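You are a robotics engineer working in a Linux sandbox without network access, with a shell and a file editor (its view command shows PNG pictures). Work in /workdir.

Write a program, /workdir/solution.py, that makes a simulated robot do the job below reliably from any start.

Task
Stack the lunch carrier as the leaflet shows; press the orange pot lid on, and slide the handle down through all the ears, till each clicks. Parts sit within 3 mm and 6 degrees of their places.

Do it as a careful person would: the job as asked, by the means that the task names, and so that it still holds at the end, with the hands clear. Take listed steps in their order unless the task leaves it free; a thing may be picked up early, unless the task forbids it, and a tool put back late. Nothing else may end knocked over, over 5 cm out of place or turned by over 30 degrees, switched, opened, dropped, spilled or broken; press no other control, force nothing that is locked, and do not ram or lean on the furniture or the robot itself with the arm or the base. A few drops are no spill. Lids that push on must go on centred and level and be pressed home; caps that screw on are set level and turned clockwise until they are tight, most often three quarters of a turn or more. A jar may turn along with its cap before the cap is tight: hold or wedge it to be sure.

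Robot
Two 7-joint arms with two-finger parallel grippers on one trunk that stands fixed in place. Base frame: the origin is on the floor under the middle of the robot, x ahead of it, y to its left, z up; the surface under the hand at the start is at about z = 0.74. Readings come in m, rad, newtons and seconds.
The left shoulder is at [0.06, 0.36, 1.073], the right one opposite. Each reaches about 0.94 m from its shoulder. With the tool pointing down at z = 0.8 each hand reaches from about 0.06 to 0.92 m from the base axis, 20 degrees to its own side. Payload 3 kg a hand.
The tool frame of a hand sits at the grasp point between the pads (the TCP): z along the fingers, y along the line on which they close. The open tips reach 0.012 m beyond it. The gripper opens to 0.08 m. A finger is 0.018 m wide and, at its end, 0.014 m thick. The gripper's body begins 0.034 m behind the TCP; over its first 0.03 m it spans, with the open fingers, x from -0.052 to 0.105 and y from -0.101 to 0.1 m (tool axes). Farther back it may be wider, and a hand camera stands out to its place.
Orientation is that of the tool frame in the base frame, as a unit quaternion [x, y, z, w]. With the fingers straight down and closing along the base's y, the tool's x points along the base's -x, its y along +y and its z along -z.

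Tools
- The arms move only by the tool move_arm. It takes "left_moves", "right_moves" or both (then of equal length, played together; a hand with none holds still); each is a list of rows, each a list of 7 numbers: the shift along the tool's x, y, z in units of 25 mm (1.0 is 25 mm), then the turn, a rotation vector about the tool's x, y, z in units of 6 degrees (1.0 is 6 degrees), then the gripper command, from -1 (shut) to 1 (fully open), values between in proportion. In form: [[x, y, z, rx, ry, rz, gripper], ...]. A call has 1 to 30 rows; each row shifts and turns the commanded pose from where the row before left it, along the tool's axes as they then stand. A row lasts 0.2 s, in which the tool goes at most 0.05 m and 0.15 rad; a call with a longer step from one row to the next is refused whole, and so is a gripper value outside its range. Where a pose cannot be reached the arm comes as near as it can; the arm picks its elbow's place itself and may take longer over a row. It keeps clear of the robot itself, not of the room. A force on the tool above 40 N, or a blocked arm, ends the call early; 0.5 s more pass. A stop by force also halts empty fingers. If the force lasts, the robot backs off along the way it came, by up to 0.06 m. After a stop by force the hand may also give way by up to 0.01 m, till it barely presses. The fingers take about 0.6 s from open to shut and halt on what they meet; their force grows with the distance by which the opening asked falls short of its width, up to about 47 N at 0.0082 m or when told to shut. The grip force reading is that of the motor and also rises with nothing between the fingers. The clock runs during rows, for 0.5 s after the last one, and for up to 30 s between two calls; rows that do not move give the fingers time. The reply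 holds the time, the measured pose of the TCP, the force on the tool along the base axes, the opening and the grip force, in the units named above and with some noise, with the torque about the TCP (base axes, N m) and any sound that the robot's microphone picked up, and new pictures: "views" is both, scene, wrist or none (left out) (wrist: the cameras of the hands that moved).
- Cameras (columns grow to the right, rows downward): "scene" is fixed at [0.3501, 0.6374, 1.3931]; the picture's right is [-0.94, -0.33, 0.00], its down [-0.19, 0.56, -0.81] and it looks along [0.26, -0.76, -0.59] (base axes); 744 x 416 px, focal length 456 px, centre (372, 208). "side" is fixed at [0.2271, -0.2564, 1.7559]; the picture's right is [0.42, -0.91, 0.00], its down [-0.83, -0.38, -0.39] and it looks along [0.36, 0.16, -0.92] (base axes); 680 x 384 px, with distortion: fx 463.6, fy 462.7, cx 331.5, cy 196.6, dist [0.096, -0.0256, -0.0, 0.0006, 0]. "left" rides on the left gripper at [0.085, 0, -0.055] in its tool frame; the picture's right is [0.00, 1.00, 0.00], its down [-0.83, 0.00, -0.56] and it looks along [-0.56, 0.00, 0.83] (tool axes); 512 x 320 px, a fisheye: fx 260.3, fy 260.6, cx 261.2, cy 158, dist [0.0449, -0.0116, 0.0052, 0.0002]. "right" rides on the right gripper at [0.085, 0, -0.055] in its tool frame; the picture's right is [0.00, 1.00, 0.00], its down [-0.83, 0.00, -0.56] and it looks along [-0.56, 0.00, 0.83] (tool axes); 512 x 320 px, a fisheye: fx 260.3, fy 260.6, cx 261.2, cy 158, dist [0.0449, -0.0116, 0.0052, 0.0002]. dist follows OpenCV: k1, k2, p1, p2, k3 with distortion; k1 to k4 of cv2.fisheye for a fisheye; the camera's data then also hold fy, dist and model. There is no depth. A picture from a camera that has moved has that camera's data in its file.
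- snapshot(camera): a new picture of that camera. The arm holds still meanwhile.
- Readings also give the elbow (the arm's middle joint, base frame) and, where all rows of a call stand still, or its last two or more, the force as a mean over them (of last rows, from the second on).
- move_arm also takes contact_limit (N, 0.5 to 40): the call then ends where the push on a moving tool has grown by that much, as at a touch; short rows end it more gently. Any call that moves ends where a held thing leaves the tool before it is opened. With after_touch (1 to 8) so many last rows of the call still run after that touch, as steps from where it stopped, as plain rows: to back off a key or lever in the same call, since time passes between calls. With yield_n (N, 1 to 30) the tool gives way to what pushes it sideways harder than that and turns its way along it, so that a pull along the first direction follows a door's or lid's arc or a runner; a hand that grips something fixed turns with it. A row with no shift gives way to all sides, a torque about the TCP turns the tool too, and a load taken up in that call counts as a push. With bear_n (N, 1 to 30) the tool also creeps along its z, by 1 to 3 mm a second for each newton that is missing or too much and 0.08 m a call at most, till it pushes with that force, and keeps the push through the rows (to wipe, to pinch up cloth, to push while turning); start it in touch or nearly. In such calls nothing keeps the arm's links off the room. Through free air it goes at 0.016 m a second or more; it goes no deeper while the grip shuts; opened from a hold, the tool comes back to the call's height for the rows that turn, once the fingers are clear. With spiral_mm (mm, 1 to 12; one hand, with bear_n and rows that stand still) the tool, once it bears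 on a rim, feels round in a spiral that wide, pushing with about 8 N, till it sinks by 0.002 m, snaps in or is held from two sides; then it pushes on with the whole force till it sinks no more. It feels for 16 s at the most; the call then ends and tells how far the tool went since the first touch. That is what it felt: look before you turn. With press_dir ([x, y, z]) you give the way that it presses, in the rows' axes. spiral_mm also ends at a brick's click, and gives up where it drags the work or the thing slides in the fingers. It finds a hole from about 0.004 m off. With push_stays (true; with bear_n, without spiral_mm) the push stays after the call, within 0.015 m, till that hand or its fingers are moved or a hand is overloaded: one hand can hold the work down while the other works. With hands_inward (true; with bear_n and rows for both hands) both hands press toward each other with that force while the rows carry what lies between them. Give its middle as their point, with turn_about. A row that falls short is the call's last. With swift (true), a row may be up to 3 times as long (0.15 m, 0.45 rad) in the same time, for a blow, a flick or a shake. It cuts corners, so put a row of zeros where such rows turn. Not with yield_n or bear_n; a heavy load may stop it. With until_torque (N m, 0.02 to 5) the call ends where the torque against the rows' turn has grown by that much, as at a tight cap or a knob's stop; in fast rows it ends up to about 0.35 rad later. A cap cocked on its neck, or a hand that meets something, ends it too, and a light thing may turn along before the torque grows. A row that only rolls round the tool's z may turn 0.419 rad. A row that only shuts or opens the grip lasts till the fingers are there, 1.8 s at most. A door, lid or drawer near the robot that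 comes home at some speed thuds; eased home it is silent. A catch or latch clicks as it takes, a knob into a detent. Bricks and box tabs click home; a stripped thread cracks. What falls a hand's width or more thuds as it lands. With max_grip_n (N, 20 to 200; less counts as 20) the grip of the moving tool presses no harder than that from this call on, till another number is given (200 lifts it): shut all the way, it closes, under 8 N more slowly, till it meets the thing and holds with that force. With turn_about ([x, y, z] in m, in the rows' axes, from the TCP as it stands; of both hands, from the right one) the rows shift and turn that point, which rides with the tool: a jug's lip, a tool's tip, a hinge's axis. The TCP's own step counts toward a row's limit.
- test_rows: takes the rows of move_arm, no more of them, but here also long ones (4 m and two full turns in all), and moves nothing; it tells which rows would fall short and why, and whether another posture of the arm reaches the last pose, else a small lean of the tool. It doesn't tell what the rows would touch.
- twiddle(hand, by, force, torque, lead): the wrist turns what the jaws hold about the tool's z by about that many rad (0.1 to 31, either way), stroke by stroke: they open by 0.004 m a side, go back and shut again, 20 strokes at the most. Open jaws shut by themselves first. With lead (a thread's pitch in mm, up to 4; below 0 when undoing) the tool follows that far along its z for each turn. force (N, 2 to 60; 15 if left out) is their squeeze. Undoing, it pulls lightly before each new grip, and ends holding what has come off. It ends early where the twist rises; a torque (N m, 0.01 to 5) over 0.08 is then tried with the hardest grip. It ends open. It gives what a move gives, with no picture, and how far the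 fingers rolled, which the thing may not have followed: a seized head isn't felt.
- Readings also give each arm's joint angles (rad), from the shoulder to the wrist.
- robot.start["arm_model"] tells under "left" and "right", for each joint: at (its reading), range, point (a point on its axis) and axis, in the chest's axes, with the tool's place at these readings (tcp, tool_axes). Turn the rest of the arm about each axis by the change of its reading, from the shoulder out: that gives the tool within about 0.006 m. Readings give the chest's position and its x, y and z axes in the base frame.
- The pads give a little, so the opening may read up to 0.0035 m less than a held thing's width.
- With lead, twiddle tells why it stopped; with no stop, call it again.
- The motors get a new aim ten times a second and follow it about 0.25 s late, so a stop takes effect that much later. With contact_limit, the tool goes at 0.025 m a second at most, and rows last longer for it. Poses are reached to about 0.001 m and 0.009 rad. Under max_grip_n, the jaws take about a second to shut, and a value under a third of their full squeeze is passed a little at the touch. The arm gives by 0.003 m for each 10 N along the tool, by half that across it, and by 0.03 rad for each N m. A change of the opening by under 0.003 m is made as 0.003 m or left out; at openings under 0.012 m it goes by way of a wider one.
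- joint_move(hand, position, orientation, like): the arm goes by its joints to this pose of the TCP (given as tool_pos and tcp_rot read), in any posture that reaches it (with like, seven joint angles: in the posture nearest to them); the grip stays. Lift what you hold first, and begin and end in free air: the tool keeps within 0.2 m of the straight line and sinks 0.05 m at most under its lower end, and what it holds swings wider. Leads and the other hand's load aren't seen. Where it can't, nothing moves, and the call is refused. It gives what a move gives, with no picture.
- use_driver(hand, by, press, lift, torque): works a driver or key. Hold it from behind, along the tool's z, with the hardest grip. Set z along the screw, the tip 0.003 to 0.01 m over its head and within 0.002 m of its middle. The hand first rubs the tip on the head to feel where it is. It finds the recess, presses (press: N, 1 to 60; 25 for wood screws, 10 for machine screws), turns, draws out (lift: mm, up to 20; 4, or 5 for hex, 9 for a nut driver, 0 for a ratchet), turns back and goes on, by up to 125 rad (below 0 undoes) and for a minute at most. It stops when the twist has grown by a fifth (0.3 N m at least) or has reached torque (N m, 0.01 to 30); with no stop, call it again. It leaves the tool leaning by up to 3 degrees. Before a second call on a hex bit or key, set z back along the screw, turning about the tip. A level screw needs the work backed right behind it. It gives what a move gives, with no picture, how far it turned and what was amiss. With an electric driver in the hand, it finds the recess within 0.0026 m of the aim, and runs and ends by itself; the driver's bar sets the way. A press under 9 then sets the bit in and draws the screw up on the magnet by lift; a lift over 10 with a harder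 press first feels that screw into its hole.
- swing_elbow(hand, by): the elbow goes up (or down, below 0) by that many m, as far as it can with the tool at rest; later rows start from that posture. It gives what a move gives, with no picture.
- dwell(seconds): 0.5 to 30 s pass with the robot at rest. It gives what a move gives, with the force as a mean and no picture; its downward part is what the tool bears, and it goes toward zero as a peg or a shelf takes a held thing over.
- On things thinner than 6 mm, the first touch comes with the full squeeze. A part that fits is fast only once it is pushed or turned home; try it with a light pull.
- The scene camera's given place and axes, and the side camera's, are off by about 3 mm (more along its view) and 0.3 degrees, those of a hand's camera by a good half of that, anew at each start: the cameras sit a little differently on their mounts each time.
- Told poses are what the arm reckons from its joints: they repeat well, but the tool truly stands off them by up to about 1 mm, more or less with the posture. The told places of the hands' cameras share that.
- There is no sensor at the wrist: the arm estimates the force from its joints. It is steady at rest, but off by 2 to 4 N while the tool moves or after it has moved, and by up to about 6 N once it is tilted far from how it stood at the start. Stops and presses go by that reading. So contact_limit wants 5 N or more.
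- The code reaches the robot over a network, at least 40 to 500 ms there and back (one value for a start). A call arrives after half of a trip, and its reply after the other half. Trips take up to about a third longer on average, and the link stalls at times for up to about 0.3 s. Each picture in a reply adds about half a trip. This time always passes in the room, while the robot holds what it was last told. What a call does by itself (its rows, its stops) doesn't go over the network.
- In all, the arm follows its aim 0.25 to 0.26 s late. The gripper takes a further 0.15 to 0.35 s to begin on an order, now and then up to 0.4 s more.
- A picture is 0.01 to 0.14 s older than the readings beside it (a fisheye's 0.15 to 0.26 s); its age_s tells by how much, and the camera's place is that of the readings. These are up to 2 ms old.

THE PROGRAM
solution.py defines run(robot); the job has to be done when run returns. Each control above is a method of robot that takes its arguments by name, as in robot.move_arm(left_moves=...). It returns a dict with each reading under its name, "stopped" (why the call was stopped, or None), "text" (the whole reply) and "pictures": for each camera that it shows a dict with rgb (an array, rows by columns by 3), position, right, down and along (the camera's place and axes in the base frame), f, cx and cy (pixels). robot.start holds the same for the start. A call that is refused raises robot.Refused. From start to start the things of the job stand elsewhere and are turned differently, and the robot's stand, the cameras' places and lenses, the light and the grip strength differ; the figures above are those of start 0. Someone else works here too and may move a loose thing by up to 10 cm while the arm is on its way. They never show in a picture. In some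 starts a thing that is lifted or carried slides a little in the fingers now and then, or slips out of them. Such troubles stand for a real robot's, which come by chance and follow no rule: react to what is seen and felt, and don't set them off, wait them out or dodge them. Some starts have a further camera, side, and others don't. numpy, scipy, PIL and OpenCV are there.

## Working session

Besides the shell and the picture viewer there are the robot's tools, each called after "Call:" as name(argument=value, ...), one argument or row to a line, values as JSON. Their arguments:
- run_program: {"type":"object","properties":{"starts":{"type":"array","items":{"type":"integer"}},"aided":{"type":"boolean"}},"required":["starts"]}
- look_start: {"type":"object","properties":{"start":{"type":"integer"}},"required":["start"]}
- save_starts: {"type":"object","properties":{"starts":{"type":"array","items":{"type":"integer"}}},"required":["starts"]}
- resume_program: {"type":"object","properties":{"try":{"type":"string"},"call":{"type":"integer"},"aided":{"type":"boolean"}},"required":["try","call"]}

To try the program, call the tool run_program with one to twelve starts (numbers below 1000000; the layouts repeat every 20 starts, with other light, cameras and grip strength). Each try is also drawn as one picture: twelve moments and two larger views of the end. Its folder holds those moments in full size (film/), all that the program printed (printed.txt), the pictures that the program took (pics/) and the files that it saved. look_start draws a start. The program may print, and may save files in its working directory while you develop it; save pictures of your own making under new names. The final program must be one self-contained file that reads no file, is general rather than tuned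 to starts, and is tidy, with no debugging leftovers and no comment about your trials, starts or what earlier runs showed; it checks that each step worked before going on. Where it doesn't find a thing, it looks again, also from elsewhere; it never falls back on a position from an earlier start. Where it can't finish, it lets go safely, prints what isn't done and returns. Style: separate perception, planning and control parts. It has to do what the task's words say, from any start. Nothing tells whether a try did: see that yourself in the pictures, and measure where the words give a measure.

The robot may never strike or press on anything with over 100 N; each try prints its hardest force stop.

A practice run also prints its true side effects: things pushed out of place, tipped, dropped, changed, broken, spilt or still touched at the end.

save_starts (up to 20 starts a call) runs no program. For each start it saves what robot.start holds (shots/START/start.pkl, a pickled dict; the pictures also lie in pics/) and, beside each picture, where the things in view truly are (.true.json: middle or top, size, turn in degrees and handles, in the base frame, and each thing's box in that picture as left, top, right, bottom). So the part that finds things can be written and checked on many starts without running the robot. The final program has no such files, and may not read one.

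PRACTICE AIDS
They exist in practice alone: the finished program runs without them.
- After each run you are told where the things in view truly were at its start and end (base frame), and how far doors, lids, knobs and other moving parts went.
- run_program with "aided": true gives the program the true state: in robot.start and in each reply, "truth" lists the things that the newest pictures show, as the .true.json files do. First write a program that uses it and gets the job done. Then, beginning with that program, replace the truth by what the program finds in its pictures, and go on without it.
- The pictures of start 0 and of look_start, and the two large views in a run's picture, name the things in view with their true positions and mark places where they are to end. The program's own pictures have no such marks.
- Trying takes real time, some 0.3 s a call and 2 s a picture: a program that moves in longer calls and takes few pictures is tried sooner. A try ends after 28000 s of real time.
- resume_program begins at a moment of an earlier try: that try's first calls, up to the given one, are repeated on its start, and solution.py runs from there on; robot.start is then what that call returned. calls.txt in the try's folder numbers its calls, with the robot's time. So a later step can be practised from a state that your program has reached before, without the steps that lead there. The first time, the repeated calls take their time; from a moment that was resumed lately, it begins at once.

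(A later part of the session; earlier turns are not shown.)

View /workdir/tmp/m1.png

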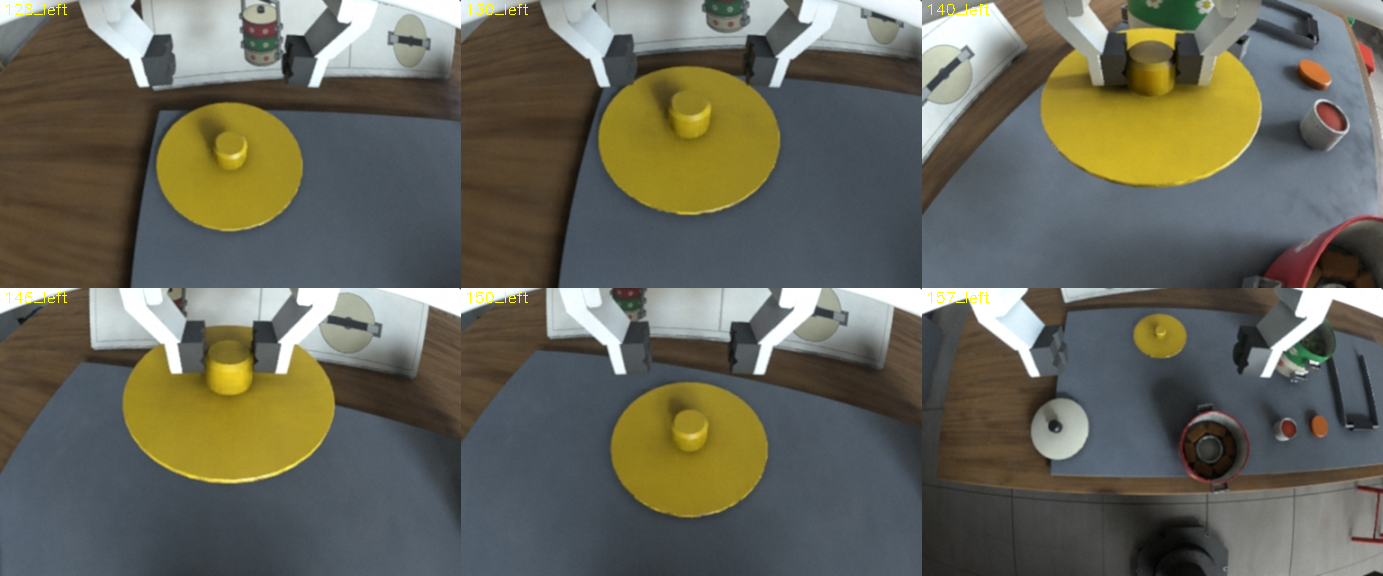

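Call:
run_program(
  starts=[136,137,138,139,140,141,142,143,144,145,146,147],
)

```text
start 136: the program ran to its end; ended at 388 s after 230 calls; force stops 0; side effects: none; picture: runs/029_start136/film.png
truly, at the start (base frame, m): cream rice tin middle [0.674, -0.21, 0.779], turned -93.0 degrees; green vegetable tin middle [0.643, 0.028, 0.779], turned -91.0 degrees; yellow inner lid middle [0.646, 0.183, 0.761], turned -91.0 degrees; red tempeh tin middle [0.501, 0.012, 0.779], turned -74.0 degrees; sambal pot middle [0.496, -0.144, 0.766], turned -11.0 degrees; cream top lid middle [0.446, 0.189, 0.768], turned -4.0 degrees; orange pot lid middle [0.501, -0.225, 0.757], turned 93.0 degrees; strap handle middle [0.559, -0.401, 0.76], turned -91.0 degrees; grey work board middle [0.554, -0.17, 0.746], turned -91.0 degrees; lunch carrier leaflet middle [0.861, 0.117, 0.873], turned -88.0 degrees
truly, at the end (base frame, m): cream rice tin middle [0.673, -0.21, 0.779], turned 175.0 degrees; green vegetable tin middle [0.672, -0.21, 0.827], turned 175.0 degrees; yellow inner lid middle [0.673, -0.21, 0.836], turned -69.0 degrees; red tempeh tin middle [0.673, -0.21, 0.875], turned -4.0 degrees; sambal pot middle [0.673, -0.211, 0.868], turned -28.0 degrees; cream top lid middle [0.673, -0.211, 0.912], turned -21.0 degrees; orange pot lid middle [0.673, -0.211, 0.88], turned 92.0 degrees; strap handle middle [0.673, -0.21, 0.877], turned 175.0 degrees
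The carrier is stacked; the pot lid and the handle clicked.

start 137: the program ran to its end; ended at 422 s after 234 calls; force stops 0; side effects: none; picture: runs/029_start137/film.png
truly, at the start (base frame, m): cream rice tin middle [0.742, -0.134, 0.779], turned 87.0 degrees; green vegetable tin middle [0.747, 0.024, 0.779], turned -90.0 degrees; yellow inner lid middle [0.748, 0.179, 0.761], turned -90.0 degrees; red tempeh tin middle [0.534, -0.015, 0.779], turned 114.0 degrees; sambal pot middle [0.587, -0.161, 0.766], turned -50.0 degrees; cream top lid middle [0.524, 0.204, 0.768], turned 69.0 degrees; orange pot lid middle [0.664, -0.266, 0.757], turned 63.0 degrees; strap handle middle [0.671, -0.406, 0.76], turned -90.0 degrees; grey work board middle [0.662, -0.176, 0.746], turned -90.0 degrees; lunch carrier leaflet middle [0.961, 0.115, 0.873], turned -92.0 degrees
truly, at the end (base frame, m): cream rice tin middle [0.74, -0.139, 0.779], turned 176.0 degrees; green vegetable tin middle [0.739, -0.139, 0.827], turned -4.0 degrees; yellow inner lid middle [0.74, -0.139, 0.836], turned -80.0 degrees; red tempeh tin middle [0.739, -0.14, 0.875], turned 176.0 degrees; sambal pot middle [0.739, -0.141, 0.868], turned -54.0 degrees; cream top lid middle [0.739, -0.14, 0.912], turned 51.0 degrees; orange pot lid middle [0.739, -0.141, 0.88], turned 31.0 degrees; strap handle middle [0.74, -0.139, 0.877], turned 176.0 degrees
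The carrier is stacked; the pot lid and the handle clicked.

start 138: the program ran to its end; ended at 410 s after 210 calls; force stops 0; side effects: none; picture: runs/029_start138/film.png
truly, at the start (base frame, m): cream rice tin middle [0.618, -0.178, 0.779], turned 91.0 degrees; green vegetable tin middle [0.641, 0.014, 0.779], turned -178.0 degrees; yellow inner lid middle [0.632, 0.181, 0.761], turned -90.0 degrees; red tempeh tin middle [0.427, 0.035, 0.779], turned -19.0 degrees; sambal pot middle [0.504, -0.08, 0.766], turned -101.0 degrees; cream top lid middle [0.445, 0.221, 0.768], turned -137.0 degrees; orange pot lid middle [0.495, -0.26, 0.757], turned 35.0 degrees; strap handle middle [0.556, -0.404, 0.76], turned -90.0 degrees; grey work board middle [0.547, -0.174, 0.746], turned -90.0 degrees; lunch carrier leaflet middle [0.866, 0.09, 0.873], turned -88.0 degrees
truly, at the end (base frame, m): cream rice tin middle [0.617, -0.179, 0.779], turned 176.0 degrees; green vegetable tin middle [0.618, -0.18, 0.827], turned 176.0 degrees; yellow inner lid middle [0.617, -0.179, 0.836], turned -93.0 degrees; red tempeh tin middle [0.617, -0.18, 0.875], turned -3.0 degrees; sambal pot middle [0.617, -0.18, 0.868], turned -76.0 degrees; cream top lid middle [0.618, -0.181, 0.912], turned -153.0 degrees; orange pot lid middle [0.617, -0.18, 0.88], turned -1.0 degrees; strap handle middle [0.617, -0.179, 0.877], turned 177.0 degrees
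The carrier is stacked; the pot lid and the handle clicked.

start 139: the program ran to its end; ended at 388 s after 215 calls; force stops 0; side effects: none; picture: runs/029_start139/film.png
truly, at the start (base frame, m): cream rice tin middle [0.64, -0.08, 0.779], turned -90.0 degrees; green vegetable tin middle [0.68, 0.096, 0.779], turned -86.0 degrees; yellow inner lid middle [0.685, 0.275, 0.761], turned -90.0 degrees; red tempeh tin middle [0.463, 0.171, 0.779], turned -107.0 degrees; sambal pot middle [0.536, -0.046, 0.766], turned -2.0 degrees; cream top lid middle [0.543, 0.346, 0.768], turned 157.0 degrees; orange pot lid middle [0.545, -0.14, 0.757], turned -11.0 degrees; strap handle middle [0.61, -0.31, 0.76], turned -90.0 degrees; grey work board middle [0.6, -0.08, 0.746], turned -90.0 degrees; lunch carrier leaflet middle [0.897, 0.166, 0.873], turned -93.0 degrees
truly, at the end (base frame, m): cream rice tin middle [0.67, -0.08, 0.779], turned -4.0 degrees; green vegetable tin middle [0.67, -0.08, 0.827], turned 176.0 degrees; yellow inner lid middle [0.669, -0.08, 0.836], turned -108.0 degrees; red tempeh tin middle [0.669, -0.08, 0.875], turned 175.0 degrees; sambal pot middle [0.669, -0.081, 0.868], turned 21.0 degrees; cream top lid middle [0.67, -0.08, 0.912], turned 139.0 degrees; orange pot lid middle [0.669, -0.081, 0.88], turned -33.0 degrees; strap handle middle [0.67, -0.08, 0.877], turned 176.0 degrees
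The carrier is stacked; the pot lid and the handle clicked.

start 140: the program ran to its end; ended at 410 s after 231 calls; force stops 0; side effects: none; picture: runs/029_start140/film.png
truly, at the start (base frame, m): cream rice tin middle [0.686, -0.252, 0.779], turned 72.0 degrees; green vegetable tin middle [0.676, 0.013, 0.779], turned -90.0 degrees; yellow inner lid middle [0.709, 0.178, 0.761], turned -18.0 degrees; red tempeh tin middle [0.456, 0.009, 0.779], turned 86.0 degrees; sambal pot middle [0.564, -0.122, 0.766], turned 119.0 degrees; cream top lid middle [0.491, 0.218, 0.768], turned 180.0 degrees; orange pot lid middle [0.563, -0.28, 0.757], turned 32.0 degrees; strap handle middle [0.598, -0.417, 0.76], turned -90.0 degrees; grey work board middle [0.59, -0.187, 0.746], turned -90.0 degrees; lunch carrier leaflet middle [0.893, 0.008, 0.873], turned -91.0 degrees
truly, at the end (base frame, m): cream rice tin middle [0.7, -0.251, 0.779], turned -4.0 degrees; green vegetable tin middle [0.699, -0.251, 0.827], turned 175.0 degrees; yellow inner lid middle [0.699, -0.251, 0.836], turned 5.0 degrees; red tempeh tin middle [0.7, -0.251, 0.875], turned -4.0 degrees; sambal pot middle [0.699, -0.251, 0.868], turned 116.0 degrees; cream top lid middle [0.7, -0.251, 0.912], turned 162.0 degrees; orange pot lid middle [0.699, -0.251, 0.88], turned 44.0 degrees; strap handle middle [0.7, -0.251, 0.877], turned 176.0 degrees
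The carrier is stacked; the pot lid and the handle clicked.

start 141: the program ran to its end; ended at 481 s after 224 calls; force stops 0; side effects: none; picture: runs/029_start141/film.png
truly, at the start (base frame, m): cream rice tin middle [0.656, -0.118, 0.779], turned -10.0 degrees; green vegetable tin middle [0.646, 0.122, 0.779], turned -90.0 degrees; yellow inner lid middle [0.647, 0.277, 0.761], turned -90.0 degrees; red tempeh tin middle [0.468, 0.104, 0.779], turned -95.0 degrees; sambal pot middle [0.531, -0.029, 0.766], turned 118.0 degrees; cream top lid middle [0.442, 0.287, 0.768], turned 143.0 degrees; orange pot lid middle [0.492, -0.159, 0.757], turned 143.0 degrees; strap handle middle [0.569, -0.308, 0.76], turned -90.0 degrees; grey work board middle [0.56, -0.078, 0.746], turned -90.0 degrees
truly, at the end (base frame, m): cream rice tin middle [0.656, -0.118, 0.779], turned -10.0 degrees; green vegetable tin middle [0.657, -0.118, 0.827], turned 170.0 degrees; yellow inner lid middle [0.656, -0.118, 0.836], turned -114.0 degrees; red tempeh tin middle [0.657, -0.119, 0.875], turned 171.0 degrees; sambal pot middle [0.657, -0.119, 0.868], turned 122.0 degrees; cream top lid middle [0.658, -0.119, 0.912], turned 121.0 degrees; orange pot lid middle [0.657, -0.119, 0.88], turned 132.0 degrees; strap handle middle [0.656, -0.118, 0.877], turned 171.0 degrees
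Setback with the green tin: the green tin slipped out of the fingers.
The carrier is stacked; the pot lid and the handle clicked.

start 142: the program ran to its end; ended at 619 s after 302 calls; force stops 0; side effects: none; picture: runs/029_start142/film.png
truly, at the start (base frame, m): cream rice tin middle [0.544, -0.288, 0.779], turned 88.0 degrees; green vegetable tin middle [0.577, -0.019, 0.779], turned -91.0 degrees; yellow inner lid middle [0.578, 0.136, 0.761], turned -91.0 degrees; red tempeh tin middle [0.372, 0.012, 0.779], turned -167.0 degrees; sambal pot middle [0.418, -0.168, 0.766], turned -55.0 degrees; cream top lid middle [0.352, 0.191, 0.768], turned -30.0 degrees; orange pot lid middle [0.423, -0.262, 0.757], turned 34.0 degrees; strap handle middle [0.497, -0.449, 0.76], turned -91.0 degrees; grey work board middle [0.49, -0.219, 0.746], turned -91.0 degrees; lunch carrier leaflet middle [0.852, 0.022, 0.873], turned -83.0 degrees
truly, at the end (base frame, m): cream rice tin middle [0.561, -0.289, 0.779], turned 175.0 degrees; green vegetable tin middle [0.561, -0.289, 0.827], turned 175.0 degrees; yellow inner lid middle [0.56, -0.288, 0.836], turned -95.0 degrees; red tempeh tin middle [0.56, -0.289, 0.875], turned 176.0 degrees; sambal pot middle [0.561, -0.29, 0.868], turned -59.0 degrees; cream top lid middle [0.561, -0.29, 0.912], turned -46.0 degrees; orange pot lid middle [0.561, -0.29, 0.88], turned 61.0 degrees; strap handle middle [0.561, -0.289, 0.877], turned 176.0 degrees
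Setback with the cream top lid: the cream top lid slipped out of the fingers.
Setback with the cream top lid: the cream top lid slipped out of the fingers.
Setback with the cream top lid: the cream top lid slipped out of the fingers.
The carrier is stacked; the pot lid and the handle clicked.

start 143: the program ran to its end; ended at 496 s after 249 calls; force stops 0; side effects: none; picture: runs/029_start143/film.png
truly, at the start (base frame, m): cream rice tin middle [0.59, -0.18, 0.779], turned -90.0 degrees; green vegetable tin middle [0.635, 0.02, 0.779], turned -90.0 degrees; yellow inner lid middle [0.635, 0.175, 0.761], turned -90.0 degrees; red tempeh tin middle [0.472, 0.0, 0.779], turned 93.0 degrees; sambal pot middle [0.491, -0.111, 0.766], turned -107.0 degrees; cream top lid middle [0.47, 0.26, 0.767], turned -115.0 degrees; orange pot lid middle [0.492, -0.23, 0.757], turned 135.0 degrees; strap handle middle [0.56, -0.41, 0.76], turned -90.0 degrees; lunch carrier leaflet middle [0.9, 0.07, 0.873], turned -85.0 degrees; grey work board middle [0.55, -0.18, 0.746], turned -90.0 degrees
truly, at the end (base frame, m): cream rice tin middle [0.621, -0.169, 0.779], turned -4.0 degrees; green vegetable tin middle [0.621, -0.169, 0.827], turned 176.0 degrees; yellow inner lid middle [0.621, -0.17, 0.836], turned -94.0 degrees; red tempeh tin middle [0.62, -0.169, 0.875], turned -4.0 degrees; sambal pot middle [0.62, -0.168, 0.868], turned -84.0 degrees; cream top lid middle [0.621, -0.169, 0.912], turned -131.0 degrees; orange pot lid middle [0.62, -0.168, 0.88], turned 129.0 degrees; strap handle middle [0.621, -0.169, 0.877], turned -5.0 degrees
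Setback with the green tin: the cream tin slipped out of the fingers.
Setback with the handle: the handle slipped out of the fingers.
The carrier is stacked; the pot lid and the handle clicked.

start 144: the program ran to its end; ended at 697 s after 328 calls; force stops 0; side effects: none; picture: runs/029_start144/film.png
truly, at the start (base frame, m): cream rice tin middle [0.768, -0.093, 0.779], turned 93.0 degrees; green vegetable tin middle [0.737, 0.117, 0.779], turned -90.0 degrees; yellow inner lid middle [0.774, 0.288, 0.761], turned -6.0 degrees; red tempeh tin middle [0.527, 0.07, 0.779], turned -171.0 degrees; sambal pot middle [0.561, -0.08, 0.766], turned 161.0 degrees; cream top lid middle [0.563, 0.332, 0.768], turned -40.0 degrees; orange pot lid middle [0.57, -0.173, 0.757], turned 54.0 degrees; strap handle middle [0.662, -0.313, 0.76], turned -90.0 degrees; grey work board middle [0.652, -0.083, 0.746], turned -90.0 degrees; lunch carrier leaflet middle [0.981, 0.167, 0.873], turned -82.0 degrees
truly, at the end (base frame, m): cream rice tin middle [0.77, -0.09, 0.779], turned 174.0 degrees; green vegetable tin middle [0.77, -0.09, 0.827], turned -7.0 degrees; yellow inner lid middle [0.77, -0.09, 0.836], turned 1.0 degrees; red tempeh tin middle [0.77, -0.09, 0.875], turned 173.0 degrees; sambal pot middle [0.771, -0.09, 0.868], turned 151.0 degrees; cream top lid middle [0.77, -0.09, 0.912], turned -65.0 degrees; orange pot lid middle [0.771, -0.09, 0.88], turned 92.0 degrees; strap handle middle [0.77, -0.09, 0.877], turned 173.0 degrees
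Setback with the green tin: the cream tin slipped out of the fingers.
Setback with the cream top lid: the cream top lid slipped out of the fingers.
Setback with the handle: the handle slipped out of the fingers.
The carrier is stacked; the pot lid and the handle clicked.

start 145: the program ran to its end; ended at 590 s after 311 calls; force stops 0; side effects: none; picture: runs/029_start145/film.png
truly, at the start (base frame, m): cream rice tin middle [0.742, -0.05, 0.779], turned -89.0 degrees; green vegetable tin middle [0.783, 0.15, 0.779], turned -89.0 degrees; yellow inner lid middle [0.781, 0.305, 0.761], turned -89.0 degrees; red tempeh tin middle [0.623, 0.148, 0.779], turned -89.0 degrees; sambal pot middle [0.63, 0.008, 0.766], turned -39.0 degrees; cream top lid middle [0.593, 0.32, 0.768], turned 7.0 degrees; orange pot lid middle [0.646, -0.128, 0.757], turned -22.0 degrees; strap handle middle [0.715, -0.281, 0.76], turned -89.0 degrees; grey work board middle [0.702, -0.051, 0.746], turned -89.0 degrees
truly, at the end (base frame, m): cream rice tin middle [0.761, -0.06, 0.779], turned -5.0 degrees; green vegetable tin middle [0.761, -0.06, 0.827], turned 175.0 degrees; yellow inner lid middle [0.761, -0.06, 0.836], turned -82.0 degrees; red tempeh tin middle [0.763, -0.06, 0.875], turned -5.0 degrees; sambal pot middle [0.762, -0.06, 0.868], turned -16.0 degrees; cream top lid middle [0.763, -0.059, 0.912], turned 1.0 degrees; orange pot lid middle [0.762, -0.06, 0.88], turned -44.0 degrees; strap handle middle [0.761, -0.06, 0.877], turned 175.0 degrees
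Setback with the green tin: the green tin slipped out of the fingers.
Setback with the cream top lid: the cream top lid slipped out of the fingers.
Setback with the cream top lid: the cream top lid slipped out of the fingers.
The carrier is stacked; the pot lid and the handle clicked.

start 146: the program ran to its end; ended at 475 s after 247 calls; force stops 0; side effects: none; picture: runs/029_start146/film.png
truly, at the start (base frame, m): cream rice tin middle [0.71, -0.149, 0.779], turned 99.0 degrees; green vegetable tin middle [0.679, 0.015, 0.779], turned -89.0 degrees; yellow inner lid middle [0.676, 0.17, 0.761], turned -89.0 degrees; red tempeh tin middle [0.519, 0.012, 0.779], turned -89.0 degrees; sambal pot middle [0.493, -0.111, 0.766], turned -61.0 degrees; cream top lid middle [0.536, 0.233, 0.768], turned 99.0 degrees; orange pot lid middle [0.587, -0.239, 0.757], turned 140.0 degrees; strap handle middle [0.613, -0.416, 0.76], turned -89.0 degrees; grey work board middle [0.598, -0.186, 0.746], turned -89.0 degrees; lunch carrier leaflet middle [0.956, 0.05, 0.873], turned -99.0 degrees
truly, at the end (base frame, m): cream rice tin middle [0.71, -0.15, 0.779], turned 176.0 degrees; green vegetable tin middle [0.709, -0.15, 0.827], turned -4.0 degrees; yellow inner lid middle [0.71, -0.15, 0.836], turned -65.0 degrees; red tempeh tin middle [0.709, -0.152, 0.875], turned 176.0 degrees; sambal pot middle [0.71, -0.151, 0.868], turned -64.0 degrees; cream top lid middle [0.71, -0.152, 0.912], turned 82.0 degrees; orange pot lid middle [0.71, -0.151, 0.88], turned 137.0 degrees; strap handle middle [0.71, -0.15, 0.877], turned 176.0 degrees
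Setback with the green tin: the green tin has moved.
The carrier is stacked; the pot lid and the handle clicked.

start 147: the program ran to its end; ended at 573 s after 301 calls; force stops 0; side effects: none; picture: runs/029_start147/film.png
truly, at the start (base frame, m): cream rice tin middle [0.609, -0.093, 0.779], turned 117.0 degrees; green vegetable tin middle [0.585, 0.12, 0.779], turned -90.0 degrees; yellow inner lid middle [0.606, 0.294, 0.761], turned 34.0 degrees; red tempeh tin middle [0.406, 0.115, 0.779], turned 8.0 degrees; sambal pot middle [0.409, -0.023, 0.766], turned -7.0 degrees; cream top lid middle [0.408, 0.325, 0.768], turned -153.0 degrees; orange pot lid middle [0.44, -0.149, 0.757], turned -166.0 degrees; strap handle middle [0.51, -0.31, 0.76], turned -90.0 degrees; grey work board middle [0.5, -0.08, 0.746], turned -90.0 degrees; lunch carrier leaflet middle [0.869, 0.15, 0.873], turned -94.0 degrees
truly, at the end (base frame, m): cream rice tin middle [0.585, -0.15, 0.779], turned 176.0 degrees; green vegetable tin middle [0.585, -0.15, 0.827], turned 175.0 degrees; yellow inner lid middle [0.585, -0.151, 0.836], turned 16.0 degrees; red tempeh tin middle [0.585, -0.15, 0.875], turned -3.0 degrees; sambal pot middle [0.584, -0.15, 0.868], turned 2.0 degrees; cream top lid middle [0.586, -0.151, 0.912], turned -169.0 degrees; orange pot lid middle [0.584, -0.15, 0.88], turned -157.0 degrees; strap handle middle [0.585, -0.15, 0.877], turned 176.0 degrees
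Setback with the green tin: the cream tin slipped out of the fingers.
Setback with the green tin: the cream tin slipped out of the fingers.
Setback with the handle: the handle slipped out of the fingers.
Setback with the handle: the handle slipped out of the fingers.
The carrier is stacked; the pot lid and the handle clicked.
```

```bash
cd /workdir && for d in runs/028_* runs/029_*; do cmp -s $d/solution.py solution.py || echo "differs: $d"; done; echo "tries: $(ls -d runs/028_* runs/029_* | wc -l)"; echo "finished: $(grep -l 'carrier is stacked' runs/02[89]_*/printed.txt | wc -l)"; echo "slips: $(cat runs/02[89]_*/printed.txt | grep -c slipped) in $(grep -l slipped runs/02[89]_*/printed.txt | wc -l) tries"; grep -H Setback runs/02[89]_*/printed.txt | grep -v slipped; grep -nE "open\(['\"]|pickle|truth|import " solution.py
```

```text
tries: 24
finished: 24
slips: 28 in 11 tries
runs/028_start124/printed.txt:Setback with the yellow inner lid: something is in the way of the yellow inner lid.
runs/028_start128/printed.txt:Setback with the cream top lid: the cream top lid is not where it was.
runs/028_start130/printed.txt:Setback with the green tin: the cream tin has moved.
runs/028_start131/printed.txt:Setback with the yellow inner lid: the yellow inner lid has moved.
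runs/028_start135/printed.txt:Setback with the handle: the handle is not where it was.
runs/029_start146/printed.txt:Setback with the green tin: the green tin has moved.
7:import contextlib
8:import re
9:from collections import namedtuple
11:import cv2
12:import numpy as np
13:from scipy.spatial.transform import Rotation
```

View /workdir/runs/029_start147/film.png

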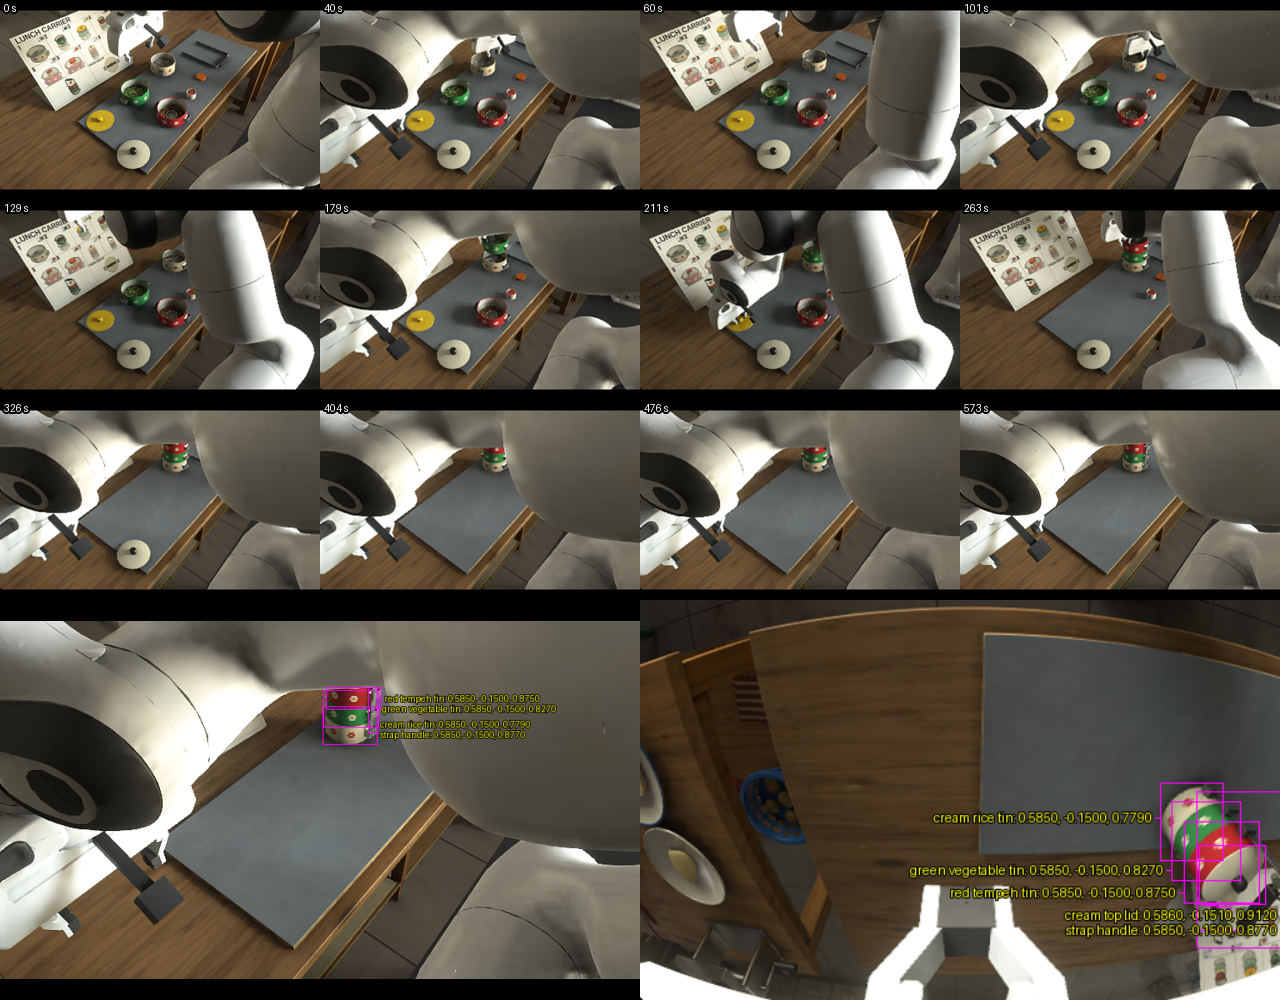

